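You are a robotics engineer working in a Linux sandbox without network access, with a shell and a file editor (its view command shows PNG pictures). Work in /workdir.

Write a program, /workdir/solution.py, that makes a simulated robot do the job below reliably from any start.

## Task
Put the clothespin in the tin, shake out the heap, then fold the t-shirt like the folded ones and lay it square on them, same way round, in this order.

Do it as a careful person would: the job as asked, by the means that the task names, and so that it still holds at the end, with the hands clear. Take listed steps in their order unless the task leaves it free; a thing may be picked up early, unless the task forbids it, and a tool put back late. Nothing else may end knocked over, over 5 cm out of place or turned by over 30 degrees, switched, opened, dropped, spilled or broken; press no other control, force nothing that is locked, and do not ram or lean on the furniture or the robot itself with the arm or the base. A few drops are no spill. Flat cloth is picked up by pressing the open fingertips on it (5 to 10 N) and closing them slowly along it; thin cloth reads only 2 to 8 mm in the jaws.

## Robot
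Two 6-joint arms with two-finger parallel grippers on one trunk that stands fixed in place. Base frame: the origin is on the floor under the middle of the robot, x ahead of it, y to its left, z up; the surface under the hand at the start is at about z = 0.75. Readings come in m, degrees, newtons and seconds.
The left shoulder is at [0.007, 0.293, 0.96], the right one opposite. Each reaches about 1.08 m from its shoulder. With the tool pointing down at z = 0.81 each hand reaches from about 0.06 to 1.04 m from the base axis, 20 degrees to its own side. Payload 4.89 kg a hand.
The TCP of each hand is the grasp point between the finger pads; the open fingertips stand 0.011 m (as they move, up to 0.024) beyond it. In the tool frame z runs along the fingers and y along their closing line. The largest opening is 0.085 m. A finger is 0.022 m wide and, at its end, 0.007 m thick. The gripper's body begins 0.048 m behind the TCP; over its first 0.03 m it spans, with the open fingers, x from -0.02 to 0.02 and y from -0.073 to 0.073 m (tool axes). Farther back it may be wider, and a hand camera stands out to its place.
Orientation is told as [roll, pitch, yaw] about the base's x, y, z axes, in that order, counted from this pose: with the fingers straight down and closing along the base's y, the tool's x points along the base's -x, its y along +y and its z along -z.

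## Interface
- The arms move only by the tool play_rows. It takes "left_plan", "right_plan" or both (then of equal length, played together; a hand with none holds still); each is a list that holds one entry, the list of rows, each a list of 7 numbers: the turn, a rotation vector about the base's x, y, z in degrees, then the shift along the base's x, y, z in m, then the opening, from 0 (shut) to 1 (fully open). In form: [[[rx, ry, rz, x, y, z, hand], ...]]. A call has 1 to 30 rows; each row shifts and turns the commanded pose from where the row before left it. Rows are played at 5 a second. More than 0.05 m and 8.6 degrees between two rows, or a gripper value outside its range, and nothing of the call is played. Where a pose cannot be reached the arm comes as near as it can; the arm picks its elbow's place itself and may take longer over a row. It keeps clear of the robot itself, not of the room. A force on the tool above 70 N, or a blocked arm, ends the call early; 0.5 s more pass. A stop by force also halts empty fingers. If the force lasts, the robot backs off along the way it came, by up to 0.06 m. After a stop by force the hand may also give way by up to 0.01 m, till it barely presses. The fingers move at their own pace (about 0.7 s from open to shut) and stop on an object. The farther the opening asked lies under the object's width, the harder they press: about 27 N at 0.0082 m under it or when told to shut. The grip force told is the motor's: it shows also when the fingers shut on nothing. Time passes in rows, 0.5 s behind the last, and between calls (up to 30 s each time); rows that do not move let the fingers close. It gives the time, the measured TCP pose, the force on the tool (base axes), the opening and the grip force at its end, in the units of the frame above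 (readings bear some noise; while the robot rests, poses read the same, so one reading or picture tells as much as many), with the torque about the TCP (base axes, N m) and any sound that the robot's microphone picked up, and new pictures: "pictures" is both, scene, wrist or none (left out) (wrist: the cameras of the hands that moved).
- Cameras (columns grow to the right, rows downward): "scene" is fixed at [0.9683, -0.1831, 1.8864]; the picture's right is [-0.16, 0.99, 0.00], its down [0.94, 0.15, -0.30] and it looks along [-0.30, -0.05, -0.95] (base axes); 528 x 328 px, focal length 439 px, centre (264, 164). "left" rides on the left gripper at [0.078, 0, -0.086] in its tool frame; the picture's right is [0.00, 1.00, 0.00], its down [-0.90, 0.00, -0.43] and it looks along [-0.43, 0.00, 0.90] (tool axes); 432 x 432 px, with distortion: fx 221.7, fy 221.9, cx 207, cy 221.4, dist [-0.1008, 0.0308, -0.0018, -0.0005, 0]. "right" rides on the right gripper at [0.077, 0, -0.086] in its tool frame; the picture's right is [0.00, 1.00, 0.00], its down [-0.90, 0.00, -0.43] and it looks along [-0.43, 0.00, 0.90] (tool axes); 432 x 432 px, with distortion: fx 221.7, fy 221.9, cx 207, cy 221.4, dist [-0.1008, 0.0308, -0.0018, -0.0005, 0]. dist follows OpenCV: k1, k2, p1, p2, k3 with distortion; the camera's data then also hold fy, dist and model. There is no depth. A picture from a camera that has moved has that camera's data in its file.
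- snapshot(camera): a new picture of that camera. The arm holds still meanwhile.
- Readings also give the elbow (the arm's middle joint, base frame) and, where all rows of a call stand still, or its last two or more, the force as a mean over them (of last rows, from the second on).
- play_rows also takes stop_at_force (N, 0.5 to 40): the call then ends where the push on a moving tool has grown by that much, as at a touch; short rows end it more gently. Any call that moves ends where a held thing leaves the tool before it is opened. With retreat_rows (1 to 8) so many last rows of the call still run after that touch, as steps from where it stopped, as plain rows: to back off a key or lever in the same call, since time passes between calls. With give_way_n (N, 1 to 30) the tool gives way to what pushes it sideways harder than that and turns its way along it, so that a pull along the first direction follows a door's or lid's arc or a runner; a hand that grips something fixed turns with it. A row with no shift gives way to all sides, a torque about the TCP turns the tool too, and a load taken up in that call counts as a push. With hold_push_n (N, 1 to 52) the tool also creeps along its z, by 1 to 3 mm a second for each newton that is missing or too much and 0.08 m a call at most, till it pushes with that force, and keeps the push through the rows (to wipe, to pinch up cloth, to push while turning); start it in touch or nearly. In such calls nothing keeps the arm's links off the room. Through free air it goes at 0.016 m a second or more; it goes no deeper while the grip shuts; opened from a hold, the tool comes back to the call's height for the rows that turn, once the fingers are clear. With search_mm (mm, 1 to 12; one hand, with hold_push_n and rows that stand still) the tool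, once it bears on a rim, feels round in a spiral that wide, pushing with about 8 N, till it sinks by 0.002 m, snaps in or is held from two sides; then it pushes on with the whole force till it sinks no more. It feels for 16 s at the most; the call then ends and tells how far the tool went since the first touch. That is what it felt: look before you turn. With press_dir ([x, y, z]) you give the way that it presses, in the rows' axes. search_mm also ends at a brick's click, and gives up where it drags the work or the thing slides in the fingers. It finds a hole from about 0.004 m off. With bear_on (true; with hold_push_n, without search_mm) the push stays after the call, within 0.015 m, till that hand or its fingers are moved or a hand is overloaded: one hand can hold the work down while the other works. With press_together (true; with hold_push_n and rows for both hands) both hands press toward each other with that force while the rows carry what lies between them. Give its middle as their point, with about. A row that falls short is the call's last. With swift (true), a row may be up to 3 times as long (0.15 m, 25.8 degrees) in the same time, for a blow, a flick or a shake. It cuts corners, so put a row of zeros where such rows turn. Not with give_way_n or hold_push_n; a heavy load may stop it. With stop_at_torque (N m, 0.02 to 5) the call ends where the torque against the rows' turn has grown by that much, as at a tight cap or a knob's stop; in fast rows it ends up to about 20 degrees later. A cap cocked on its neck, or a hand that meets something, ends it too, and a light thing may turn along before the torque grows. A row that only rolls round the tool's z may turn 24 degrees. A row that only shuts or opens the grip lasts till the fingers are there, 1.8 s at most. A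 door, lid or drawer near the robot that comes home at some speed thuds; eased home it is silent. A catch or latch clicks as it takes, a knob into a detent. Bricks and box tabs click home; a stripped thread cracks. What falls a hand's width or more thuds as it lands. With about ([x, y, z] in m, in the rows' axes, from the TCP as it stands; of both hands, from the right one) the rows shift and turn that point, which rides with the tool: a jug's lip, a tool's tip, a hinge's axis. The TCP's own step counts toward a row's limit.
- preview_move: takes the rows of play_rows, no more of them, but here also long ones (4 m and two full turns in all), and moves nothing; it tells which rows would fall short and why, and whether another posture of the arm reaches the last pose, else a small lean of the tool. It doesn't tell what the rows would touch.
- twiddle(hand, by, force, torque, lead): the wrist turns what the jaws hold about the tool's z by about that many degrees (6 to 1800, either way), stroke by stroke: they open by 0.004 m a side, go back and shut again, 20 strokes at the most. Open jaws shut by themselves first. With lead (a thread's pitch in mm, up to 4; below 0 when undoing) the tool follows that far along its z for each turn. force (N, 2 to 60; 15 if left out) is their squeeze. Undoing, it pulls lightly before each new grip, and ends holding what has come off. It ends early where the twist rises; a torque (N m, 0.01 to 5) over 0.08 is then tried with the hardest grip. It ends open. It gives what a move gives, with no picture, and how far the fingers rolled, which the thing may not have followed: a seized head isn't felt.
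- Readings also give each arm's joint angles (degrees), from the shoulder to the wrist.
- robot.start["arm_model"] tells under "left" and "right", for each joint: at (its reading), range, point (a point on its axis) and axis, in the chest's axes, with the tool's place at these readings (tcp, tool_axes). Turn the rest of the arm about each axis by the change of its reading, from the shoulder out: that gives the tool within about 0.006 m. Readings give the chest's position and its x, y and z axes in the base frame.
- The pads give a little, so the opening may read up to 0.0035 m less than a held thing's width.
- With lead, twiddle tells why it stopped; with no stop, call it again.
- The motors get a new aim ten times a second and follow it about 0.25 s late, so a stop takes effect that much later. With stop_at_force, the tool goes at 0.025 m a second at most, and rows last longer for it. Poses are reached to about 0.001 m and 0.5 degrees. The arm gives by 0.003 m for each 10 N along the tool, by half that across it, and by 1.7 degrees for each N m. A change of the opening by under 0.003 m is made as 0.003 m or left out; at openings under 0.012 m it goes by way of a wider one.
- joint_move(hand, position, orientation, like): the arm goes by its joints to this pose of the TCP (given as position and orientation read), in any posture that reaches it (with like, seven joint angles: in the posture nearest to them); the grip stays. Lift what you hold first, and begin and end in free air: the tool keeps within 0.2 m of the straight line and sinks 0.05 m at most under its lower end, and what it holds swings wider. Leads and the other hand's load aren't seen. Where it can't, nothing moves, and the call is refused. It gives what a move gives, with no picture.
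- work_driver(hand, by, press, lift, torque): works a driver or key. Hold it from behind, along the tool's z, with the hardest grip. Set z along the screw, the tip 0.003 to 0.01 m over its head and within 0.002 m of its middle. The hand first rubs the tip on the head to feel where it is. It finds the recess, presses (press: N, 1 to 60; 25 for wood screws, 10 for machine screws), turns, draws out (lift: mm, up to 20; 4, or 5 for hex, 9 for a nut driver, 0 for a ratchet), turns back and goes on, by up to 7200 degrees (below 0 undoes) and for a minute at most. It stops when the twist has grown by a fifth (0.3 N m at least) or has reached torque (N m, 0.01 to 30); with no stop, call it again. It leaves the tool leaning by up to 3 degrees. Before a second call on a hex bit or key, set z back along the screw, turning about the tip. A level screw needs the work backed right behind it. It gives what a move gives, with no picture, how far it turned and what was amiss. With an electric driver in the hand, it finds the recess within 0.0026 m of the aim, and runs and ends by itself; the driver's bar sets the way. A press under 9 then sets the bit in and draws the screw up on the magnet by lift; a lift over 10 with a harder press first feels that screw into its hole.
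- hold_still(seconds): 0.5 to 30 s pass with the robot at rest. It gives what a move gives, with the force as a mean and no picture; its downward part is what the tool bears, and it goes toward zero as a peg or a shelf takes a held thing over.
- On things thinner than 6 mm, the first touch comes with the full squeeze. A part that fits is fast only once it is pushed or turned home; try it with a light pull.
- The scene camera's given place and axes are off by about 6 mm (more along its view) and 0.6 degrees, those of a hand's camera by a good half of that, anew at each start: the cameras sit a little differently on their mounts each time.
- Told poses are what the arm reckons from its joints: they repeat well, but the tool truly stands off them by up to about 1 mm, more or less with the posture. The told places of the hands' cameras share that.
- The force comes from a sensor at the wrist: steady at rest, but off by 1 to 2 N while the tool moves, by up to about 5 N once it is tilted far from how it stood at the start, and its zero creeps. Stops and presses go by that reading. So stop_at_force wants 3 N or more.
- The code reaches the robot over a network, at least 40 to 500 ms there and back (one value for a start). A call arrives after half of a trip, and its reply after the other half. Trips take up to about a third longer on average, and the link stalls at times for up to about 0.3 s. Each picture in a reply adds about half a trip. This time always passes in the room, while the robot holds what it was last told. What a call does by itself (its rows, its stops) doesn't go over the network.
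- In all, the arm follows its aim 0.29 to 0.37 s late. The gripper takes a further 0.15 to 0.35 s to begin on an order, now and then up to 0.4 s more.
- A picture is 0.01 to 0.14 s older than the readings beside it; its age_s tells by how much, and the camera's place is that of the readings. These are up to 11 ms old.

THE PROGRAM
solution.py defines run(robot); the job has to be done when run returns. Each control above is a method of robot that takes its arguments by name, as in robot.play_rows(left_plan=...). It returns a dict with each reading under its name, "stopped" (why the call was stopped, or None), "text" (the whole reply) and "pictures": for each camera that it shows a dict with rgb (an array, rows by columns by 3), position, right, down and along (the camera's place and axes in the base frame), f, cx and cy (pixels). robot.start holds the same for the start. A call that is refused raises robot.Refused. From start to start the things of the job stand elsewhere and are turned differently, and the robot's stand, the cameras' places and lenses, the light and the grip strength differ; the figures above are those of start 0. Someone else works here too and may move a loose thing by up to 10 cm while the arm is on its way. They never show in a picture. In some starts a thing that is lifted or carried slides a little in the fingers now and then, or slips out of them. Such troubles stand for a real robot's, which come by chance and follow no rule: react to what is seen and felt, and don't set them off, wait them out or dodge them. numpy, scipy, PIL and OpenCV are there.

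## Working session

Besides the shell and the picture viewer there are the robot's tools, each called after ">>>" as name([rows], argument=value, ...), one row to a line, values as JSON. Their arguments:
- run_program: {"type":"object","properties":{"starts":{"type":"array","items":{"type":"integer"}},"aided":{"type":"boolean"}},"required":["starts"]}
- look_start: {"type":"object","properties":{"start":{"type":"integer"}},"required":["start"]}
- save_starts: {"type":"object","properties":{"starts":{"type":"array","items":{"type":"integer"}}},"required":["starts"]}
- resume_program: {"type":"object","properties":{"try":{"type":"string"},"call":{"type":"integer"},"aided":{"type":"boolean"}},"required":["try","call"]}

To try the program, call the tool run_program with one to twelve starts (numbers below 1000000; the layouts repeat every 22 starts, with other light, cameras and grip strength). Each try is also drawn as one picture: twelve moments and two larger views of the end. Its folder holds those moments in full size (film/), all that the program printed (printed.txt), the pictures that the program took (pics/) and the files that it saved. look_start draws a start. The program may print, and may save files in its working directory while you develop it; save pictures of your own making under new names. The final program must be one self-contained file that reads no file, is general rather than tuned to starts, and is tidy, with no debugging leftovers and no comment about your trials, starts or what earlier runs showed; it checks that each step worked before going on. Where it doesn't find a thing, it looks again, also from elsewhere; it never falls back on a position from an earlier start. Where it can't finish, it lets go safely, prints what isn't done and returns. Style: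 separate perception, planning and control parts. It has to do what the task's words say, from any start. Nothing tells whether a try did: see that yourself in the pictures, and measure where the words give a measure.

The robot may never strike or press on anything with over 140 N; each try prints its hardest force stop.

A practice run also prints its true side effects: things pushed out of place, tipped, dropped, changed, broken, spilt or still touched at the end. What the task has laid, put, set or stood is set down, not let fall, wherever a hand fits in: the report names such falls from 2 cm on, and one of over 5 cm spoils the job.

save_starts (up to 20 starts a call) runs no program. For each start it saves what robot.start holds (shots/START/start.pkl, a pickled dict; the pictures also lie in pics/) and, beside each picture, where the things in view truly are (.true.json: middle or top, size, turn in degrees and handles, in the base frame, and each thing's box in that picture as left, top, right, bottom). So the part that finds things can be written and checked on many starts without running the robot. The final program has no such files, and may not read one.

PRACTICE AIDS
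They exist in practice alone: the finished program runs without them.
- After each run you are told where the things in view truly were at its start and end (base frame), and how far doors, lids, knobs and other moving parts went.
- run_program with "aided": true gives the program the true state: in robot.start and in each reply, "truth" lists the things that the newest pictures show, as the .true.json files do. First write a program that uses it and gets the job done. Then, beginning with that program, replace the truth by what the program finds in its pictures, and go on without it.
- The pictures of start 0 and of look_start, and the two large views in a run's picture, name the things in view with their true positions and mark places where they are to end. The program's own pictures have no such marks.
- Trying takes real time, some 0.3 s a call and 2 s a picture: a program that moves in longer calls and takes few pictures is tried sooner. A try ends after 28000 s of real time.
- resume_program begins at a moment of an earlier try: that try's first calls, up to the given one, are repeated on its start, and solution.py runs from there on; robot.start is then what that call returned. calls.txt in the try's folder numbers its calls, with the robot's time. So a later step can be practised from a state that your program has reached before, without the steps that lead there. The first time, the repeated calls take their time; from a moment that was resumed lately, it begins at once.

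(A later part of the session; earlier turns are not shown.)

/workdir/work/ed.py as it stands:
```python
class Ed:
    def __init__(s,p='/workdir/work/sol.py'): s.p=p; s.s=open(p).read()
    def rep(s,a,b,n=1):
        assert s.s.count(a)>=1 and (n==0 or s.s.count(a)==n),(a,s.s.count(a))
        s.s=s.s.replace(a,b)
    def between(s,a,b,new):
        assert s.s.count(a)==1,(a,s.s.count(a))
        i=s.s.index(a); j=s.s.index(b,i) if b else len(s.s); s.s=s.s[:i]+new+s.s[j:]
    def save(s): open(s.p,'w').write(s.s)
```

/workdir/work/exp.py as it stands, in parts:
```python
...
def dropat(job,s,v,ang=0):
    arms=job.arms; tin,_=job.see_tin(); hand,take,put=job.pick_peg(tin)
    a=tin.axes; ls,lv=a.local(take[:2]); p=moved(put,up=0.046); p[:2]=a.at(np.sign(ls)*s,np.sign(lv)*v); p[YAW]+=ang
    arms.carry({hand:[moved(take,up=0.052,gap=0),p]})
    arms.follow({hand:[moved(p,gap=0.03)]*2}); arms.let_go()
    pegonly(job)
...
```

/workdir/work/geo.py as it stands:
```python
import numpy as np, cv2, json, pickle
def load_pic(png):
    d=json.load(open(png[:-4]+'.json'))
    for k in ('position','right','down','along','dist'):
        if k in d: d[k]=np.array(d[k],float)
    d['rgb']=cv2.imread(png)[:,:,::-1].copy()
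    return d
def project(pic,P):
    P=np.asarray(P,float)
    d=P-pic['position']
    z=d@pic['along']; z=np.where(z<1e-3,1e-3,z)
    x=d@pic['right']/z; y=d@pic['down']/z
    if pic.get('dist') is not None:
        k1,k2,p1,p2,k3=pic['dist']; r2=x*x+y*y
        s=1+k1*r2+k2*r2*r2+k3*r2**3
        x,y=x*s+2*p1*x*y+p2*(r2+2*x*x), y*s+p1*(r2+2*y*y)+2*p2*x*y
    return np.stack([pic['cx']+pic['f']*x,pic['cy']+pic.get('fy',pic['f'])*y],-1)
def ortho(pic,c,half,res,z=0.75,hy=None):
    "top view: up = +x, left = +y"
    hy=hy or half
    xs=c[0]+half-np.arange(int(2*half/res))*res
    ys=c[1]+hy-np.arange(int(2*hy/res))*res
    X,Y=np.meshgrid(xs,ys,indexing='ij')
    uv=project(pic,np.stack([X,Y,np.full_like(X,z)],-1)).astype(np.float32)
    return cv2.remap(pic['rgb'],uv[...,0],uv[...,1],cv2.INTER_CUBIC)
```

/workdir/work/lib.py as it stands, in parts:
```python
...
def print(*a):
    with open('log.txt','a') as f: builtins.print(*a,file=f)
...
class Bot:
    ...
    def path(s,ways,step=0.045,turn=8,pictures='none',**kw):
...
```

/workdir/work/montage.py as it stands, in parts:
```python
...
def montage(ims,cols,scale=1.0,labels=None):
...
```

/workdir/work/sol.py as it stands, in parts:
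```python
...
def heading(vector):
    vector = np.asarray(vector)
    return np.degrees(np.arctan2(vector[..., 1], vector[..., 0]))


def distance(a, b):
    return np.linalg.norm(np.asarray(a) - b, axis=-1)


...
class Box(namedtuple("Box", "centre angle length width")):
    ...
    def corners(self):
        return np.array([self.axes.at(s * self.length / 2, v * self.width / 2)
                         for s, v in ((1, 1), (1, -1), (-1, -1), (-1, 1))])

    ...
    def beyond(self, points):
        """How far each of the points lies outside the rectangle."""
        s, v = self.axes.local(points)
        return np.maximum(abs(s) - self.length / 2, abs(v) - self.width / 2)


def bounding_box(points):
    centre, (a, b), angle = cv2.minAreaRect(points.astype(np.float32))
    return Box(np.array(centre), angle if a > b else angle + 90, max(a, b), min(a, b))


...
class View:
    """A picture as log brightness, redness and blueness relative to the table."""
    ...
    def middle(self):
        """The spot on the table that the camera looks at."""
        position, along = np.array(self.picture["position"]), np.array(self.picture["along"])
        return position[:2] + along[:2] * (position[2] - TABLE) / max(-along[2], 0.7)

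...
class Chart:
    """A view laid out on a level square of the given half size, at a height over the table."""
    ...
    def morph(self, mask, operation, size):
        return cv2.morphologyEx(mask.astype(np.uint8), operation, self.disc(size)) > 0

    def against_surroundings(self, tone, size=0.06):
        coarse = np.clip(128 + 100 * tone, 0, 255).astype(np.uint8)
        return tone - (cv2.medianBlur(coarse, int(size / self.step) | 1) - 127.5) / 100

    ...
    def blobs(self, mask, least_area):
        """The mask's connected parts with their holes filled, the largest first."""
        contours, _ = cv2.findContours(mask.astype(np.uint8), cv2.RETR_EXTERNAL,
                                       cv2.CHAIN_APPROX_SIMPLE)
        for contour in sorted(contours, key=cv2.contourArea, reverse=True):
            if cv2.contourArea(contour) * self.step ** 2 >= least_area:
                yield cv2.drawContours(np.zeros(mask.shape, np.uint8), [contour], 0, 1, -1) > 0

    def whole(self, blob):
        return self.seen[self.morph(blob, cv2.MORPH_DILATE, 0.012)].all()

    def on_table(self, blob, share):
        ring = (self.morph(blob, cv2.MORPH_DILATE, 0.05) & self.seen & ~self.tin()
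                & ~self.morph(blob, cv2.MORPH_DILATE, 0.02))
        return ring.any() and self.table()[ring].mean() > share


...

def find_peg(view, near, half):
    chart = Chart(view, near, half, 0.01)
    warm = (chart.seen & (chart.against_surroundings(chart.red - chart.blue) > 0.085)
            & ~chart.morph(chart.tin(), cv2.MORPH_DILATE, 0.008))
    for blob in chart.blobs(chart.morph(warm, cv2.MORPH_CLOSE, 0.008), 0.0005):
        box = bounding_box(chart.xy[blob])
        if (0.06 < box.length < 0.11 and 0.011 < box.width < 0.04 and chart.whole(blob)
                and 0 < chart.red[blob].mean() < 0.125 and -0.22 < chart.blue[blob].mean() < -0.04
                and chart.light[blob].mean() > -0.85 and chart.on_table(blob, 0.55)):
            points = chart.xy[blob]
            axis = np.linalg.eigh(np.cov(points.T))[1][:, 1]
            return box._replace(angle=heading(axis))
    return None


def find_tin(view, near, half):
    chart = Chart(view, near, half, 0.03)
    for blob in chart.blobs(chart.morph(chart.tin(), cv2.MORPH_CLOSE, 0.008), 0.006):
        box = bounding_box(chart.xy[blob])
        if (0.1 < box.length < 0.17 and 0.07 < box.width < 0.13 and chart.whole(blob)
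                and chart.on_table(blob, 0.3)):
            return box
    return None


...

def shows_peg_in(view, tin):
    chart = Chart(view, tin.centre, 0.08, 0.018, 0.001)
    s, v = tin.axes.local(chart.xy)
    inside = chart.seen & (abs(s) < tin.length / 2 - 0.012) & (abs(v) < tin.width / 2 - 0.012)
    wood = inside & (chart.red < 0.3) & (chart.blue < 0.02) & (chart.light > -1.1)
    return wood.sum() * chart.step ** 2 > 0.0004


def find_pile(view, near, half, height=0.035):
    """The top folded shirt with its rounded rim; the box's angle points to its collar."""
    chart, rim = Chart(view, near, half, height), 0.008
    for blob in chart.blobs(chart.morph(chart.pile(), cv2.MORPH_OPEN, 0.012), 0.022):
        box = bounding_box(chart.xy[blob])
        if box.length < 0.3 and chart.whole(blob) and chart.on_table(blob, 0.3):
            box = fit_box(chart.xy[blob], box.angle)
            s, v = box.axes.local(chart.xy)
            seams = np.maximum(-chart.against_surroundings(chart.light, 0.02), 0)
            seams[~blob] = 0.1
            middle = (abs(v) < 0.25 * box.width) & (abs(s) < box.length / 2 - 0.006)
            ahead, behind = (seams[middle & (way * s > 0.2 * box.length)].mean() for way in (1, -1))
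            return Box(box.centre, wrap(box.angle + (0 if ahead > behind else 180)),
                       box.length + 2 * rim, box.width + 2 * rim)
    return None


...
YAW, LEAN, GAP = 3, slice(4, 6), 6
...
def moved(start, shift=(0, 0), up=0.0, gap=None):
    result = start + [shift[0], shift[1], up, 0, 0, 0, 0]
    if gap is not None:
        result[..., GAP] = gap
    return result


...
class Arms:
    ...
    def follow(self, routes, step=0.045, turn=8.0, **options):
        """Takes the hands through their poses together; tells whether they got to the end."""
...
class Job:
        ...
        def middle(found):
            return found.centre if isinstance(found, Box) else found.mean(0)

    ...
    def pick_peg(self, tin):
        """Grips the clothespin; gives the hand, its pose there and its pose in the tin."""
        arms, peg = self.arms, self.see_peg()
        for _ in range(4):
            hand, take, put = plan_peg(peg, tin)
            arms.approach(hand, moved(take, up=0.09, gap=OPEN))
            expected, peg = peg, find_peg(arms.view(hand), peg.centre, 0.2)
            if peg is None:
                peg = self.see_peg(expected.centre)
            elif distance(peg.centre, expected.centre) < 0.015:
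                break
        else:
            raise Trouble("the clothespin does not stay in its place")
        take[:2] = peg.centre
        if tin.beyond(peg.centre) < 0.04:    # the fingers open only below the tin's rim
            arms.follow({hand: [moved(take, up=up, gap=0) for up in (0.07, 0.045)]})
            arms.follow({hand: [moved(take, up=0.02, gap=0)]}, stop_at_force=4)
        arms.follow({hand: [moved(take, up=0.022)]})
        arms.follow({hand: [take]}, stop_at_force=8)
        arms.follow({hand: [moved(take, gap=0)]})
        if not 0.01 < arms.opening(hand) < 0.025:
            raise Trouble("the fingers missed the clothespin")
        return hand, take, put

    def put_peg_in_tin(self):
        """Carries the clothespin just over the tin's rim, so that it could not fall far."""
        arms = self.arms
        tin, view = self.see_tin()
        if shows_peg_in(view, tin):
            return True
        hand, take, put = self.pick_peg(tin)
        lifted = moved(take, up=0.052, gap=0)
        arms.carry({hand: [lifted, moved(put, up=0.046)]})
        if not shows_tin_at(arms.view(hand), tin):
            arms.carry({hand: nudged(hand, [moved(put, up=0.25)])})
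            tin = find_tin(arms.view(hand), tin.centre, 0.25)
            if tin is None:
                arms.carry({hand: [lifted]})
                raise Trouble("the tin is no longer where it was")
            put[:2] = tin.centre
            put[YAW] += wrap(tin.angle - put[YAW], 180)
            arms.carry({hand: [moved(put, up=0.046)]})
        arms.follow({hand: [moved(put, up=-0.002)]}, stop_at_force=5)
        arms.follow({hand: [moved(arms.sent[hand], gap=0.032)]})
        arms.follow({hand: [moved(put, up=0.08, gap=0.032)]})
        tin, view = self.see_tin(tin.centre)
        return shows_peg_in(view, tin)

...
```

View /workdir/work/o.png

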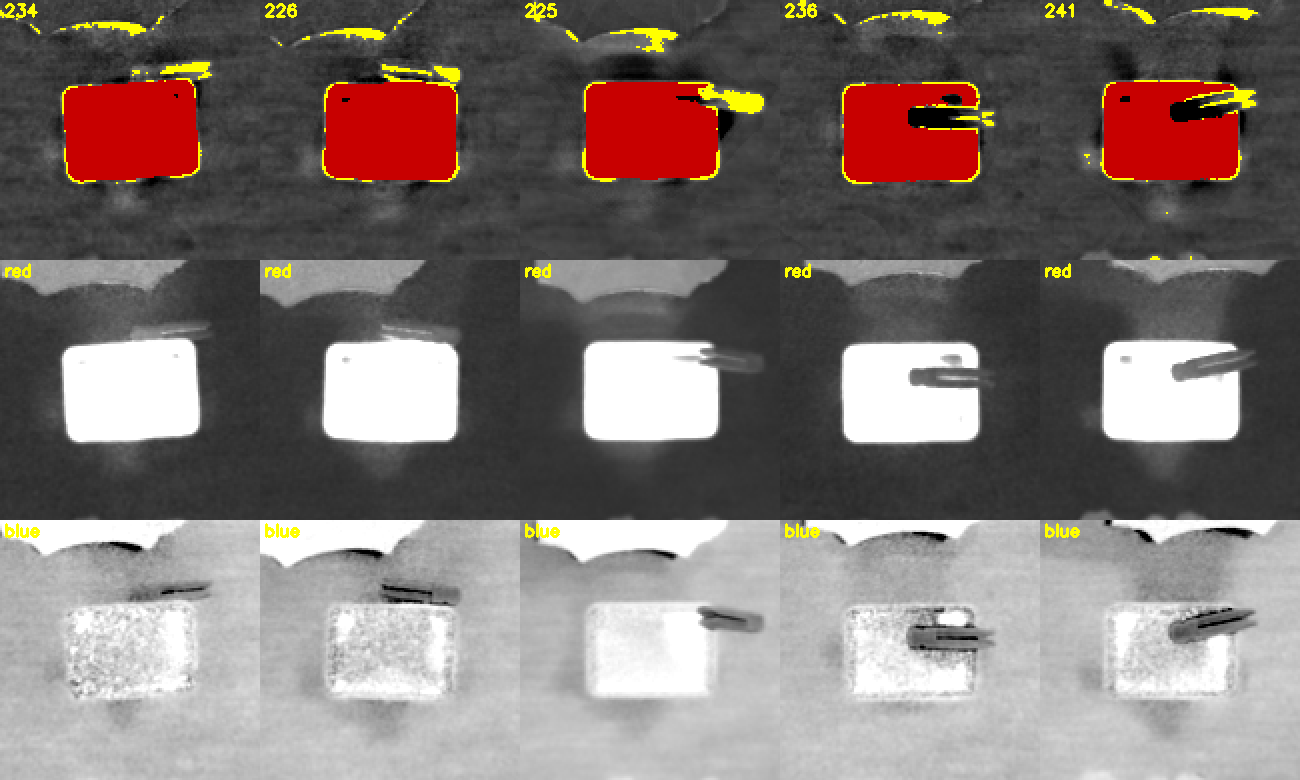

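```bash
cd /workdir/work; python3 - <<'E'
from ed import Ed
e=Ed()
e.between('def find_peg(view, near, half):','def find_tin(','''def find_peg(view, near, half):
    """The clothespin is warmer than the table; at the tin, only its lack of blue tells it."""
    chart = Chart(view, near, half, 0.01)
    tin = sum(chart.blobs(chart.tin(), 0.004), np.zeros(chart.seen.shape))
    at_tin = chart.morph(tin, cv2.MORPH_DILATE, 0.12)
    warm = chart.against_surroundings(chart.red - chart.blue) > 0.085
    yellow = cv2.GaussianBlur(chart.against_surroundings(chart.blue), (0, 0), 1) < -0.05
    wood = chart.seen & np.where(at_tin, yellow & ~chart.tin(), warm)
    for blob in chart.blobs(chart.morph(wood, cv2.MORPH_CLOSE, 0.008), 0.0005):
        box, by_tin = bounding_box(chart.xy[blob]), at_tin[blob].mean()
        if (0.06 - 0.01 * by_tin < box.length < 0.11 and 0.011 < box.width < 0.04
                and 0 < chart.red[blob].mean() < 0.125 + 0.08 * by_tin
                and -0.22 < chart.blue[blob].mean() < -0.04 and chart.light[blob].mean() > -0.85
                and chart.whole(blob) and chart.on_table(blob, 0.55 - 0.3 * by_tin)):
            axis = np.linalg.eigh(np.cov(chart.xy[blob].T))[1][:, 1]
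            return box._replace(angle=heading(axis))
    return None


''')
e.between('def shows_peg_in(view, tin):','def find_pile(','''def shows_peg_in(view, tin):
    """Whether the clothespin lies in the tin, with no end of it out over the rim."""
    chart = Chart(view, tin.centre, 0.08, 0.018, 0.001)
    inside = chart.seen & (tin.beyond(chart.xy) < -0.012)
    wood = inside & (chart.red < 0.3) & (chart.blue < 0.02) & (chart.light > -1.1)
    peg = find_peg(view, tin.centre, 0.16)
    return (wood.sum() * chart.step ** 2 > 0.0004
            and not (peg and -0.03 < tin.beyond(peg.centre) < 0.03 and tin.beyond(peg.corners()).max() > 0.005))


''')
e.between('        take[:2] = peg.centre\n','        if not 0.01 < arms.opening','''        take[:2] = peg.centre
        if tin.beyond(peg.centre) < 0.04:    # the fingers open only below the tin's rim
            arms.follow({hand: [moved(take, up=up, gap=0) for up in (0.08, 0.055)]})
            arms.follow({hand: [moved(take, up=0.02, gap=0)]}, stop_at_force=3)
            arms.follow({hand: [moved(arms.sent[hand], up=0.002, gap=take[GAP])] * 3})
        else:
            arms.follow({hand: [moved(take, up=0.022)]})
        arms.follow({hand: [take]}, stop_at_force=6)
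        higher = max(arms.sent[hand][2] - take[2], 0)
        take, put = moved(take, up=higher, gap=0), moved(put, up=higher)
        arms.follow({hand: [take]})
''')
e.rep("lifted = moved(take, up=0.052, gap=0)","lifted = moved(take, up=0.052)")
e.save()
E
cat > pegchk.py <<'E'
import sys,glob,re,pickle,json,time; sys.path.insert(0,'/workdir/work')
from geo import *; import sol, sol_v6 as old
from sol import *
np.set_printoptions(suppress=True,precision=3)
for s,n in ((234,22),(226,22),(225,23),(236,21),(241,21)):
    fs=[f for f in sorted(glob.glob(f'/workdir/runs/051_start{s}/pics/*.png')) if int(f.split('/')[-1][:3])>=n][:4]
    for f in fs:
        v=View(load_pic(f),0.085); tin=find_tin(v,v.middle(),0.4); t=time.time(); p=find_peg(v,v.middle(),0.42)
        print(s,f[-13:],p and (p.centre,round(p.angle),round(p.length,3),round(p.width,3)),tin and shows_peg_in(v,tin),'%.2f'%(time.time()-t))
# regression: every peg-stage picture of earlier runs
n=bad=0
for d in sorted(glob.glob('/workdir/runs/04[0189]_start*')):
    L=[l for l in open(d+'/log.txt') if 'snapshot' in l and l.startswith('#') or l.startswith('  * pile')]
    k=[i for i,l in enumerate(L) if l.startswith('  * pile')]
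    if not k: continue
    fs=sorted(glob.glob(d+'/pics/*.png'))[:3+k[0]]
    for f in fs:
        v=View(load_pic(f),None if 'scene' in f else 0.085)
        a,b=old.find_peg(v,v.middle(),0.42),find_peg(v,v.middle(),0.42); tin=find_tin(v,v.middle(),0.42); n+=1
        ia,ib=tin and old.shows_peg_in(v,tin),tin and shows_peg_in(v,tin)
        same=(a is None and b is None) or (a and b and distance(a.centre,b.centre)<0.004)
        if (not same and not (ib and a is None and tin.beyond(b.centre)<0)) or ia!=ib: bad+=1; print(f[14:],a and a.centre,b and (b.centre,round(b.length,3)),tin and tin.centre,ia,ib)
print(n,bad)
E
python3 pegchk.py
```

```text
234 022_right.png (array([ 0.595, -0.397]), 95, 0.083, 0.016) False 0.08
234 025_right.png (array([ 0.595, -0.389]), 99, 0.089, 0.026) None 0.06
234 028_right.png (array([ 0.596, -0.391]), 99, 0.089, 0.027) None 0.06
234 032_right.png (array([ 0.598, -0.389]), 98, 0.09, 0.029) None 0.06
226 022_right.png None False 0.07
226 025_right.png (array([ 0.697, -0.507]), 86, 0.089, 0.028) None 0.06
226 029_right.png (array([ 0.7  , -0.508]), 87, 0.085, 0.03) None 0.06
226 032_right.png (array([ 0.698, -0.506]), 86, 0.086, 0.031) None 0.06
225 023_right.png (array([ 0.683, -0.225]), 81, 0.064, 0.021) False 0.07
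225 /027_left.png None None 0.06
225 /030_left.png None None 0.06
225 /034_left.png (array([ 0.702, -0.262]), 101, 0.082, 0.026) None 0.07
236 021_right.png (array([ 0.839, -0.284]), 88, 0.085, 0.025) False 0.07
241 021_right.png (array([ 0.741, -0.422]), 102, 0.087, 0.024) False 0.07
041_start177/pics/017_right.png None (array([ 0.849, -0.787]), 0.052) [ 0.86  -0.731] False False
041_start187/pics/032_right.png None (array([ 0.992, -0.396]), 0.056) [ 0.965 -0.426] True False
228 2
```

```bash
cd /workdir/work; python3 - <<'E'
import sys,glob,re; sys.path.insert(0,'/workdir/work')
from geo import *; from montage import montage; import sol
from sol import *
ims=[];lab=[]
for f in ('041_start177/pics/017_right.png','041_start187/pics/032_right.png','051_start226/pics/022_right.png'):
    p=load_pic('/workdir/runs/'+f); v=View(p,0.085); tin=find_tin(v,v.middle(),0.4)
    ch=Chart(v,tin.centre,0.13,0.01); y=cv2.GaussianBlur(ch.against_surroundings(ch.blue), (0, 0), 1)
    g=lambda a,lo,hi: np.dstack([np.clip((a-lo)/(hi-lo)*255,0,255).astype(np.uint8)]*3)
    m=g(y,-0.2,0.1).copy(); w=(y<-0.05)&~ch.tin(); m[w]=(0,255,255)
    for b in ch.blobs(ch.morph(w,cv2.MORPH_CLOSE,0.008),0.0004): bx=bounding_box(ch.xy[b]); print(f[:12],np.round(bx.centre,3),'%.3f %.3f red %.2f blue %.2f light %.2f y %.3f fill %.2f'%(bx.length,bx.width,ch.red[b].mean(),ch.blue[b].mean(),ch.light[b].mean(),np.median(y[b]),b.sum()*4e-6/bx.length/bx.width),ch.on_table(b,0.25))
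    ims+=[ortho(p,tin.centre,0.13,0.001,0.76)[:,:,::-1].copy(),cv2.resize(m[::-1,::-1],(260,260),interpolation=cv2.INTER_NEAREST)]; lab+=[f[9:12],'']
cv2.imwrite('/workdir/work/o.png',montage(ims,6,1,lab))
E
```

```text
041_start177 [ 0.85  -0.786] 0.050 0.024 red 0.13 blue -0.13 light -0.40 y -0.102 fill 0.69 True
041_start187 [ 0.851 -0.447] 0.062 0.020 red 0.10 blue -0.15 light -1.34 y -0.086 fill 0.82 True
041_start187 [ 0.992 -0.396] 0.055 0.026 red 0.13 blue -0.13 light -0.26 y -0.116 fill 0.67 True
051_start226 [ 0.698 -0.515] 0.080 0.020 red 0.17 blue -0.16 light -1.05 y -0.097 fill 0.90 True
051_start226 [ 0.659 -0.588] 0.074 0.014 red 0.10 blue -0.14 light -1.43 y -0.090 fill 0.69 True
```

View /workdir/work/o.png

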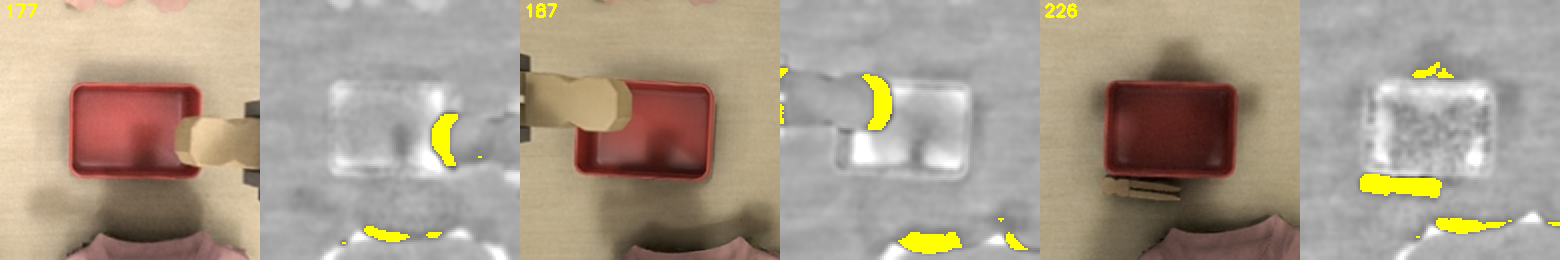

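```bash
cd /workdir/work; python3 - <<'E'
from ed import Ed
e=Ed()
e.between('def find_peg(view, near, half):','def find_tin(','''def find_peg(view, near, half):
    """The clothespin is warmer than the table; by the tin, only its lack of blue tells it."""
    chart = Chart(view, near, half, 0.01)
    tin = sum(chart.blobs(chart.tin(), 0.004), np.zeros(chart.seen.shape))
    by_tin, at_tin = (chart.morph(tin, cv2.MORPH_DILATE, size) for size in (0.1, 0.03))
    warm = chart.against_surroundings(chart.red - chart.blue) > 0.085
    yellow = cv2.GaussianBlur(chart.against_surroundings(chart.blue), (0, 0), 1) < -0.05
    wood = chart.seen & np.where(by_tin, yellow & ~chart.tin(), warm)
    for blob in chart.blobs(chart.morph(wood, cv2.MORPH_CLOSE, 0.008), 0.0005):
        box = bounding_box(chart.xy[blob])
        shortest, reddest, darkest, share = ((0.052, 0.21, -1.2, 0.25) if at_tin[blob].any() else
                                             (0.06, 0.125, -0.85, 0.55))
        if (shortest < box.length < 0.11 and 0.011 < box.width < 0.04 and chart.whole(blob)
                and 0 < chart.red[blob].mean() < reddest and -0.22 < chart.blue[blob].mean() < -0.04
                and chart.light[blob].mean() > darkest and chart.on_table(blob, share)):
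            axis = np.linalg.eigh(np.cov(chart.xy[blob].T))[1][:, 1]
            return box._replace(angle=heading(axis))
    return None


''')
e.between('def shows_peg_in(view, tin):','def find_pile(','''def shows_peg_in(view, tin):
    chart = Chart(view, tin.centre, 0.08, 0.018, 0.001)
    inside = chart.seen & (tin.beyond(chart.xy) < -0.012)
    wood = inside & (chart.red < 0.3) & (chart.blue < 0.02) & (chart.light > -1.1)
    return wood.sum() * chart.step ** 2 > 0.0004


def shows_peg_on_rim(view, tin):
    peg = find_peg(view, tin.centre, 0.16)
    return peg is not None and tin.beyond(peg.centre) < 0 < tin.beyond(peg.corners()).max() - 0.005


''')
e.rep('''        if shows_peg_in(view, tin):
            return True''','''        if shows_peg_in(view, tin) and not shows_peg_on_rim(view, tin):
            return True''')
e.save()
E
python3 pegchk.py; cat > queue.txt <<'E'
dropat(job,0.03,0.056)
dropat(job,0.05,0.06,10)
dropat(job,0.085,0.03)
dropat(job,0.068,0.02,15)
dropat(job,0.04,0.045,25)
E
sed -i 's/def pegonly(job): .*/def pegonly(job): sol.print("result",job.attempt(job.put_peg_in_tin,3))/' exp.py
```

```text
234 022_right.png (array([ 0.595, -0.397]), 95, 0.083, 0.016) False 0.07
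234 025_right.png (array([ 0.595, -0.389]), 99, 0.089, 0.026) None 0.06
234 028_right.png (array([ 0.596, -0.391]), 99, 0.089, 0.027) None 0.07
234 032_right.png (array([ 0.598, -0.389]), 98, 0.09, 0.029) None 0.06
226 022_right.png (array([ 0.699, -0.514]), 87, 0.08, 0.019) False 0.06
226 025_right.png (array([ 0.697, -0.507]), 86, 0.089, 0.028) None 0.06
226 029_right.png (array([ 0.7  , -0.508]), 87, 0.085, 0.03) None 0.06
226 032_right.png (array([ 0.698, -0.506]), 86, 0.086, 0.031) None 0.06
225 023_right.png (array([ 0.683, -0.225]), 81, 0.064, 0.021) False 0.06
225 /027_left.png None None 0.06
225 /030_left.png None None 0.05
225 /034_left.png (array([ 0.702, -0.262]), 101, 0.082, 0.026) None 0.06
236 021_right.png (array([ 0.839, -0.284]), 88, 0.085, 0.025) True 0.06
241 021_right.png (array([ 0.741, -0.422]), 102, 0.087, 0.024) True 0.07
049_start239/pics/003_right.png None (array([ 0.818, -0.364]), 0.064) [ 0.762 -0.349] False False
228 1
```

>>> run_program(starts=[234,236,241,225,226], aided=true)

```text
start 234: the program ran to its end; ended at 44 s after 37 calls; force stops 0; side effects: none; picture: runs/052_start234/film.png
truly, at the start (base frame, m): clothespin middle [0.43, -0.148, 0.758], turned -93.0 degrees; peg tin top [0.658, -0.435, 0.754], turned -87.0 degrees; blue t-shirt middle [0.4, 0.307, 0.782], its own corners (two of the hem, then the upper outer ends) [[0.41, 0.229, 0.751], [0.396, 0.3, 0.751], [0.494, 0.364, 0.751], [0.327, 0.247, 0.751]], the middle of its top edge [0.416, 0.392, 0.755], 21% lying open; sponge middle [0.62, 0.35, 0.766]; pencil middle [0.7, 0.26, 0.754], turned -2.0 degrees; rose stem middle [0.73, 0.17, 0.752], turned 0.0 degrees; rose stem middle [0.73, 0.205, 0.752], turned 2.0 degrees; tin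 middle [0.658, -0.435, 0.767], turned -87.0 degrees; folded t-shirt middle [0.454, -0.475, 0.781], turned -87.0 degrees; paper offcut middle [0.751, 0.333, 0.75], its own corners [[0.731, 0.34, 0.75], [0.747, 0.303, 0.75], [0.75, 0.302, 0.75], [0.77, 0.358, 0.75]], 100% lying open; folded t-shirt middle [0.455, -0.482, 0.76], turned -90.0 degrees
truly, at the end (base frame, m): clothespin middle [0.654, -0.426, 0.762], turned -86.0 degrees; peg tin top [0.662, -0.433, 0.754], turned -88.0 degrees; blue t-shirt middle [0.4, 0.307, 0.782], its own corners (two of the hem, then the upper outer ends) [[0.41, 0.229, 0.751], [0.396, 0.3, 0.751], [0.494, 0.364, 0.751], [0.327, 0.247, 0.751]], the middle of its top edge [0.416, 0.392, 0.755], 21% lying open; tin middle [0.662, -0.433, 0.767], turned -88.0 degrees; wide three-petal cone middle [0.832, -0.404, 0.768], its own corners [[0.797, -0.37, 0.766], [0.804, -0.443, 0.759], [0.823, -0.443, 0.78], [0.858, -0.398, 0.753]], 49% lying open; narrow three-petal cone middle [0.829, -0.486, 0.777], its own corners [[0.803, -0.457, 0.752], [0.817, -0.524, 0.752], [0.854, -0.514, 0.752], [0.859, -0.459, 0.751]], 67% lying open; wide two-petal cone middle [0.896, -0.536, 0.761], its own corners [[0.866, -0.529, 0.773], [0.886, -0.563, 0.751], [0.897, -0.57, 0.765], [0.914, -0.521, 0.754]], 47% lying open; flattened three-petal cone middle [0.909, -0.314, 0.762], its own corners [[0.901, -0.293, 0.751], [0.874, -0.342, 0.75], [0.96, -0.358, 0.755], [0.905, -0.292, 0.753]], 62% lying open; sponge middle [0.62, 0.35, 0.766]; folded t-shirt middle [0.454, -0.475, 0.781], turned -87.0 degrees; pencil middle [0.7, 0.26, 0.754], turned -2.0 degrees; folded t-shirt middle [0.455, -0.482, 0.76], turned -90.0 degrees; narrow two-petal cone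 middle [0.972, -0.569, 0.757], its own corners [[0.947, -0.574, 0.765], [0.946, -0.575, 0.759], [0.971, -0.595, 0.761], [0.985, -0.555, 0.753]], 100% lying open; paper offcut middle [0.751, 0.333, 0.75], its own corners [[0.731, 0.34, 0.75], [0.747, 0.303, 0.75], [0.75, 0.302, 0.75], [0.77, 0.358, 0.75]], 100% lying open; rose stem middle [0.73, 0.205, 0.752], turned 2.0 degrees; rose stem middle [0.73, 0.17, 0.752], turned 0.0 degrees

start 236: the program ran to its end; ended at 48 s after 37 calls; force stops 0; side effects: none; picture: runs/052_start236/film.png
truly, at the start (base frame, m): clothespin middle [0.671, -0.03, 0.758], turned -22.0 degrees; peg tin top [0.857, -0.327, 0.754], turned -89.0 degrees; blue t-shirt middle [0.598, 0.355, 0.782], its own corners (two of the hem, then the upper outer ends) [[0.6, 0.276, 0.751], [0.594, 0.348, 0.751], [0.698, 0.402, 0.751], [0.52, 0.302, 0.751]], the middle of its top edge [0.623, 0.438, 0.755], 21% lying open; folded t-shirt middle [0.644, -0.341, 0.781], turned -87.0 degrees; folded t-shirt middle [0.645, -0.348, 0.76], turned -89.0 degrees; sponge middle [0.82, 0.45, 0.766]; pencil middle [0.9, 0.36, 0.754], turned -2.0 degrees; rose stem middle [0.93, 0.305, 0.752], turned 2.0 degrees; rose stem middle [0.93, 0.27, 0.752], turned 0.0 degrees
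truly, at the end (base frame, m): clothespin middle [0.853, -0.33, 0.762], turned -88.0 degrees; peg tin top [0.857, -0.327, 0.754], turned -89.0 degrees; blue t-shirt middle [0.598, 0.355, 0.782], its own corners (two of the hem, then the upper outer ends) [[0.6, 0.276, 0.751], [0.594, 0.348, 0.751], [0.698, 0.402, 0.751], [0.52, 0.302, 0.751]], the middle of its top edge [0.623, 0.438, 0.755], 21% lying open; tin middle [0.857, -0.327, 0.767], turned -89.0 degrees; wide three-petal cone middle [1.032, -0.304, 0.768], its own corners [[0.997, -0.27, 0.766], [1.004, -0.343, 0.759], [1.023, -0.343, 0.78], [1.058, -0.298, 0.753]], 49% lying open; narrow three-petal cone middle [1.029, -0.386, 0.777], its own corners [[1.003, -0.357, 0.752], [1.017, -0.424, 0.752], [1.054, -0.414, 0.752], [1.059, -0.359, 0.751]], 67% lying open; wide two-petal cone middle [1.096, -0.436, 0.761], its own corners [[1.066, -0.429, 0.773], [1.086, -0.463, 0.751], [1.097, -0.47, 0.765], [1.114, -0.421, 0.754]], 47% lying open; flattened three-petal cone middle [1.109, -0.214, 0.762], its own corners [[1.101, -0.193, 0.751], [1.074, -0.242, 0.75], [1.16, -0.258, 0.755], [1.105, -0.192, 0.753]], 62% lying open; folded t-shirt middle [0.644, -0.341, 0.781], turned -87.0 degrees; folded t-shirt middle [0.645, -0.348, 0.76], turned -89.0 degrees; narrow two-petal cone middle [1.172, -0.469, 0.757], its own corners [[1.147, -0.474, 0.765], [1.146, -0.475, 0.759], [1.171, -0.495, 0.761], [1.185, -0.455, 0.753]], 100% lying open; paper bud middle [1.12, -0.569, 0.754], its own corners [[1.104, -0.558, 0.755], [1.102, -0.572, 0.755], [1.135, -0.575, 0.752], [1.136, -0.571, 0.752]], 100% lying open; paper calyx middle [1.16, -0.04, 0.766], its own corners [[1.138, -0.019, 0.75], [1.134, -0.054, 0.75], [1.165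, -0.07, 0.75], [1.173, -0.013, 0.75]], 100% lying open; sponge middle [0.82, 0.45, 0.766]; small paper leaf middle [1.281, -0.26, 0.752], its own corners [[1.271, -0.23, 0.751], [1.267, -0.268, 0.762], [1.288, -0.291, 0.75], [1.298, -0.253, 0.75]], 100% lying open

start 241: the program ran to its end; ended at 59 s after 43 calls; force stops 0; side effects: none; picture: runs/052_start241/film.png
truly, at the start (base frame, m): clothespin middle [0.554, -0.205, 0.758], turned -13.0 degrees; peg tin top [0.769, -0.456, 0.754], turned -90.0 degrees; blue t-shirt middle [0.518, 0.18, 0.782], its own corners (two of the hem, then the upper outer ends) [[0.533, 0.102, 0.751], [0.516, 0.173, 0.751], [0.61, 0.241, 0.751], [0.449, 0.116, 0.751]], the middle of its top edge [0.531, 0.266, 0.755], 21% lying open; sponge middle [0.72, 0.3, 0.766]; pencil middle [0.8, 0.21, 0.754], turned -2.0 degrees; folded t-shirt middle [0.553, -0.428, 0.781], turned -86.0 degrees; paper offcut middle [0.851, 0.283, 0.75], its own corners [[0.831, 0.291, 0.75], [0.847, 0.253, 0.75], [0.85, 0.252, 0.75], [0.87, 0.308, 0.75]], 100% lying open; rose stem middle [0.83, 0.155, 0.752], turned 2.0 degrees; rose stem middle [0.83, 0.12, 0.752], turned 0.0 degrees; folded t-shirt middle [0.555, -0.435, 0.76], turned -89.0 degrees; tin middle [0.769, -0.456, 0.767], turned -90.0 degrees; paper offcut middle [0.956, 0.262, 0.75], its own corners [[0.927, 0.251, 0.75], [0.929, 0.248, 0.75], [0.97, 0.246, 0.75], [0.973, 0.289, 0.75]], 100% lying open; wide three-petal cone middle [0.932, -0.453, 0.768], its own corners [[0.897, -0.42, 0.766], [0.905, -0.493, 0.759], [0.923, -0.493, 0.78], [0.958, -0.447, 0.753]], 49% lying open; narrow three-petal cone middle [0.929, -0.536, 0.777], its own corners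 [[0.903, -0.507, 0.752], [0.917, -0.574, 0.752], [0.954, -0.564, 0.752], [0.96, -0.509, 0.751]], 67% lying open; paper offcut middle [1.008, 0.216, 0.75], its own corners [[0.983, 0.235, 0.75], [1.017, 0.185, 0.75], [1.02, 0.187, 0.75], [1.025, 0.228, 0.75]], 100% lying open; paper square middle [0.92, 0.01, 0.751], its own corners [[0.867, 0.056, 0.75], [0.874, -0.043, 0.751], [0.973, -0.036, 0.75], [0.966, 0.063, 0.751]], 100% lying open
truly, at the end (base frame, m): clothespin middle [0.783, -0.455, 0.762], turned -93.0 degrees; peg tin top [0.789, -0.458, 0.754], turned -93.0 degrees; blue t-shirt middle [0.518, 0.18, 0.782], its own corners (two of the hem, then the upper outer ends) [[0.533, 0.102, 0.751], [0.516, 0.173, 0.751], [0.61, 0.241, 0.751], [0.449, 0.116, 0.751]], the middle of its top edge [0.531, 0.266, 0.755], 21% lying open; wide three-petal cone middle [0.932, -0.453, 0.768], its own corners [[0.897, -0.42, 0.766], [0.905, -0.493, 0.759], [0.923, -0.493, 0.78], [0.958, -0.447, 0.753]], 49% lying open; tin middle [0.789, -0.458, 0.767], turned -93.0 degrees; narrow three-petal cone middle [0.929, -0.536, 0.777], its own corners [[0.903, -0.507, 0.752], [0.917, -0.574, 0.752], [0.954, -0.564, 0.752], [0.96, -0.509, 0.751]], 67% lying open; flattened three-petal cone middle [1.009, -0.364, 0.762], its own corners [[1.001, -0.342, 0.751], [0.974, -0.392, 0.75], [1.06, -0.408, 0.755], [1.005, -0.342, 0.753]], 62% lying open; wide two-petal cone middle [0.996, -0.586, 0.761], its own corners [[0.966, -0.578, 0.773], [0.986, -0.613, 0.751], [0.997, -0.62, 0.765], [1.014, -0.571, 0.754]], 47% lying open; narrow two-petal cone middle [1.072, -0.618, 0.757], its own corners [[1.047, -0.624, 0.765], [1.046, -0.625, 0.759], [1.071, -0.645, 0.761], [1.085,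 -0.605, 0.753]], 100% lying open; sponge middle [0.72, 0.3, 0.766]; folded t-shirt middle [0.553, -0.428, 0.781], turned -86.0 degrees; folded t-shirt middle [0.555, -0.435, 0.76], turned -89.0 degrees; paper bud middle [1.02, -0.719, 0.754], its own corners [[1.004, -0.708, 0.755], [1.002, -0.722, 0.755], [1.035, -0.725, 0.752], [1.036, -0.721, 0.752]], 100% lying open; paper calyx middle [1.06, -0.19, 0.766], its own corners [[1.038, -0.169, 0.75], [1.034, -0.204, 0.75], [1.065, -0.219, 0.75], [1.073, -0.163, 0.75]], 100% lying open; small paper leaf middle [1.181, -0.41, 0.752], its own corners [[1.171, -0.379, 0.751], [1.167, -0.418, 0.762], [1.188, -0.441, 0.75], [1.198, -0.403, 0.75]], 100% lying open; pencil middle [0.8, 0.21, 0.754], turned -2.0 degrees

start 225: the program ran to its end; ended at 61 s after 37 calls; force stops 0; side effects: none; picture: runs/052_start225/film.png
truly, at the start (base frame, m): clothespin middle [0.476, 0.046, 0.758], turned 74.0 degrees; peg tin top [0.71, -0.3, 0.754], turned -90.0 degrees; blue t-shirt middle [0.459, 0.399, 0.782], its own corners (two of the hem, then the upper outer ends) [[0.465, 0.32, 0.751], [0.455, 0.392, 0.751], [0.556, 0.45, 0.751], [0.383, 0.342, 0.751]], the middle of its top edge [0.48, 0.483, 0.755], 21% lying open; sponge middle [0.67, 0.5, 0.766]; pencil middle [0.75, 0.41, 0.754], turned -2.0 degrees; paper offcut middle [0.801, 0.483, 0.75], its own corners [[0.781, 0.49, 0.75], [0.797, 0.453, 0.75], [0.8, 0.452, 0.75], [0.82, 0.508, 0.75]], 100% lying open; rose stem middle [0.78, 0.355, 0.752], turned 2.0 degrees; rose stem middle [0.78, 0.32, 0.752], turned 0.0 degrees
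truly, at the end (base frame, m): clothespin middle [0.713, -0.314, 0.762], turned 90.0 degrees; peg tin top [0.709, -0.298, 0.754], turned -90.0 degrees; blue t-shirt middle [0.459, 0.399, 0.782], its own corners (two of the hem, then the upper outer ends) [[0.465, 0.32, 0.751], [0.455, 0.392, 0.751], [0.556, 0.45, 0.751], [0.383, 0.342, 0.751]], the middle of its top edge [0.48, 0.483, 0.755], 21% lying open; tin middle [0.709, -0.298, 0.767], turned -90.0 degrees; narrow three-petal cone middle [0.879, -0.336, 0.777], its own corners [[0.853, -0.307, 0.752], [0.867, -0.374, 0.752], [0.904, -0.364, 0.752], [0.909, -0.309, 0.751]], 67% lying open; wide three-petal cone middle [0.882, -0.254, 0.768], its own corners [[0.847, -0.22, 0.766], [0.854, -0.293, 0.759], [0.873, -0.293, 0.78], [0.908, -0.248, 0.753]], 49% lying open; wide two-petal cone middle [0.946, -0.386, 0.761], its own corners [[0.916, -0.379, 0.773], [0.936, -0.413, 0.751], [0.947, -0.42, 0.765], [0.964, -0.371, 0.754]], 47% lying open; flattened three-petal cone middle [0.959, -0.164, 0.762], its own corners [[0.951, -0.143, 0.751], [0.924, -0.192, 0.75], [1.01, -0.208, 0.755], [0.955, -0.142, 0.753]], 62% lying open; folded t-shirt middle [0.513, -0.322, 0.781], turned -88.0 degrees; one-petal cone middle [0.99, -0.451, 0.756], its own corners [[0.974, -0.439, 0.763], [0.972, -0.461, 0.761], [1.007, -0.453, 0.752], [1.007, -0.449, 0.752]], 84% lying open; narrow two-petal cone middle [1.022, -0.419, 0.757], its own corners [[0.997, -0.424, 0.765], [0.996, -0.425, 0.759], [1.021, -0.445, 0.761], [1.035, -0.405, 0.753]], 100% lying open; folded t-shirt middle [0.512, -0.33, 0.76], turned -91.0 degrees; sponge middle [0.67, 0.5, 0.766]; pencil middle [0.75, 0.41, 0.754], turned -2.0 degrees; rose stem middle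 [0.78, 0.32, 0.752], turned 0.0 degrees; rose stem middle [0.78, 0.355, 0.752], turned 2.0 degrees

start 226: the program ran to its end; ended at 175 s after 156 calls; force stops 0; side effects: none; picture: runs/052_start226/film.png
truly, at the start (base frame, m): clothespin middle [0.55, -0.242, 0.758], turned 107.0 degrees; peg tin top [0.755, -0.545, 0.754], turned -92.0 degrees; blue t-shirt middle [0.538, 0.208, 0.782], its own corners (two of the hem, then the upper outer ends) [[0.546, 0.13, 0.751], [0.534, 0.201, 0.751], [0.634, 0.263, 0.751], [0.463, 0.15, 0.751]], the middle of its top edge [0.556, 0.293, 0.755], 21% lying open; folded t-shirt middle [0.557, -0.611, 0.781], turned -83.0 degrees; sponge middle [0.72, 0.25, 0.766]; folded t-shirt middle [0.559, -0.616, 0.76], turned -86.0 degrees; tin middle [0.755, -0.545, 0.767], turned -92.0 degrees; pencil middle [0.8, 0.16, 0.754], turned -2.0 degrees; rose stem middle [0.83, 0.105, 0.752], turned 2.0 degrees; rose stem middle [0.83, 0.07, 0.752], turned 0.0 degrees; paper offcut middle [0.851, 0.233, 0.75], its own corners [[0.831, 0.24, 0.75], [0.847, 0.203, 0.75], [0.85, 0.202, 0.75], [0.87, 0.258, 0.75]], 100% lying open; wide three-petal cone middle [0.932, -0.504, 0.768], its own corners [[0.896, -0.47, 0.766], [0.904, -0.543, 0.759], [0.923, -0.543, 0.78], [0.957, -0.498, 0.753]], 49% lying open
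truly, at the end (base frame, m): clothespin middle [0.757, -0.528, 0.762], turned 87.0 degrees; peg tin top [0.755, -0.545, 0.754], turned -92.0 degrees; blue t-shirt middle [0.538, 0.208, 0.782], its own corners (two of the hem, then the upper outer ends) [[0.546, 0.13, 0.751], [0.534, 0.201, 0.751], [0.634, 0.263, 0.751], [0.463, 0.15, 0.751]], the middle of its top edge [0.556, 0.293, 0.755], 21% lying open; tin middle [0.755, -0.545, 0.767], turned -92.0 degrees; wide three-petal cone middle [0.932, -0.504, 0.768], its own corners [[0.896, -0.47, 0.766], [0.904, -0.543, 0.759], [0.923, -0.543, 0.78], [0.957, -0.498, 0.753]], 49% lying open; narrow three-petal cone middle [0.929, -0.586, 0.777], its own corners [[0.903, -0.557, 0.752], [0.917, -0.624, 0.752], [0.954, -0.614, 0.752], [0.959, -0.559, 0.751]], 67% lying open; wide two-petal cone middle [0.996, -0.636, 0.761], its own corners [[0.966, -0.629, 0.773], [0.986, -0.663, 0.751], [0.997, -0.67, 0.765], [1.014, -0.621, 0.754]], 47% lying open; flattened three-petal cone middle [1.008, -0.414, 0.762], its own corners [[1.001, -0.393, 0.751], [0.974, -0.442, 0.75], [1.06, -0.458, 0.755], [1.005, -0.392, 0.753]], 62% lying open; folded t-shirt middle [0.556, -0.632, 0.781], turned -77.0 degrees; narrow two-petal cone middle [1.072, -0.669, 0.757], its own corners [[1.047, -0.674, 0.765], [1.046, -0.675, 0.759], [1.071, -0.695, 0.761], [1.085, -0.655, 0.753]], 100% lying open; sponge middle [0.72, 0.25, 0.766]; folded t-shirt middle [0.553, -0.624, 0.76], turned -88.0 degrees; paper bud middle [1.02, -0.769, 0.754], its own corners [[1.004, -0.758, 0.755], [1.002, -0.772, 0.755], [1.035, -0.775, 0.752], [1.036, -0.771, 0.752]], 100% lying open; small paper leaf middle [1.181, -0.46, 0.752], its own corners [[1.171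, -0.43, 0.751], [1.167, -0.468, 0.762], [1.188, -0.491, 0.75], [1.198, -0.453, 0.75]], 100% lying open; pencil middle [0.8, 0.16, 0.754], turned -2.0 degrees; paper calyx middle [1.06, -0.24, 0.766], its own corners [[1.038, -0.219, 0.75], [1.034, -0.254, 0.75], [1.065, -0.27, 0.75], [1.073, -0.213, 0.75]], 100% lying open
```

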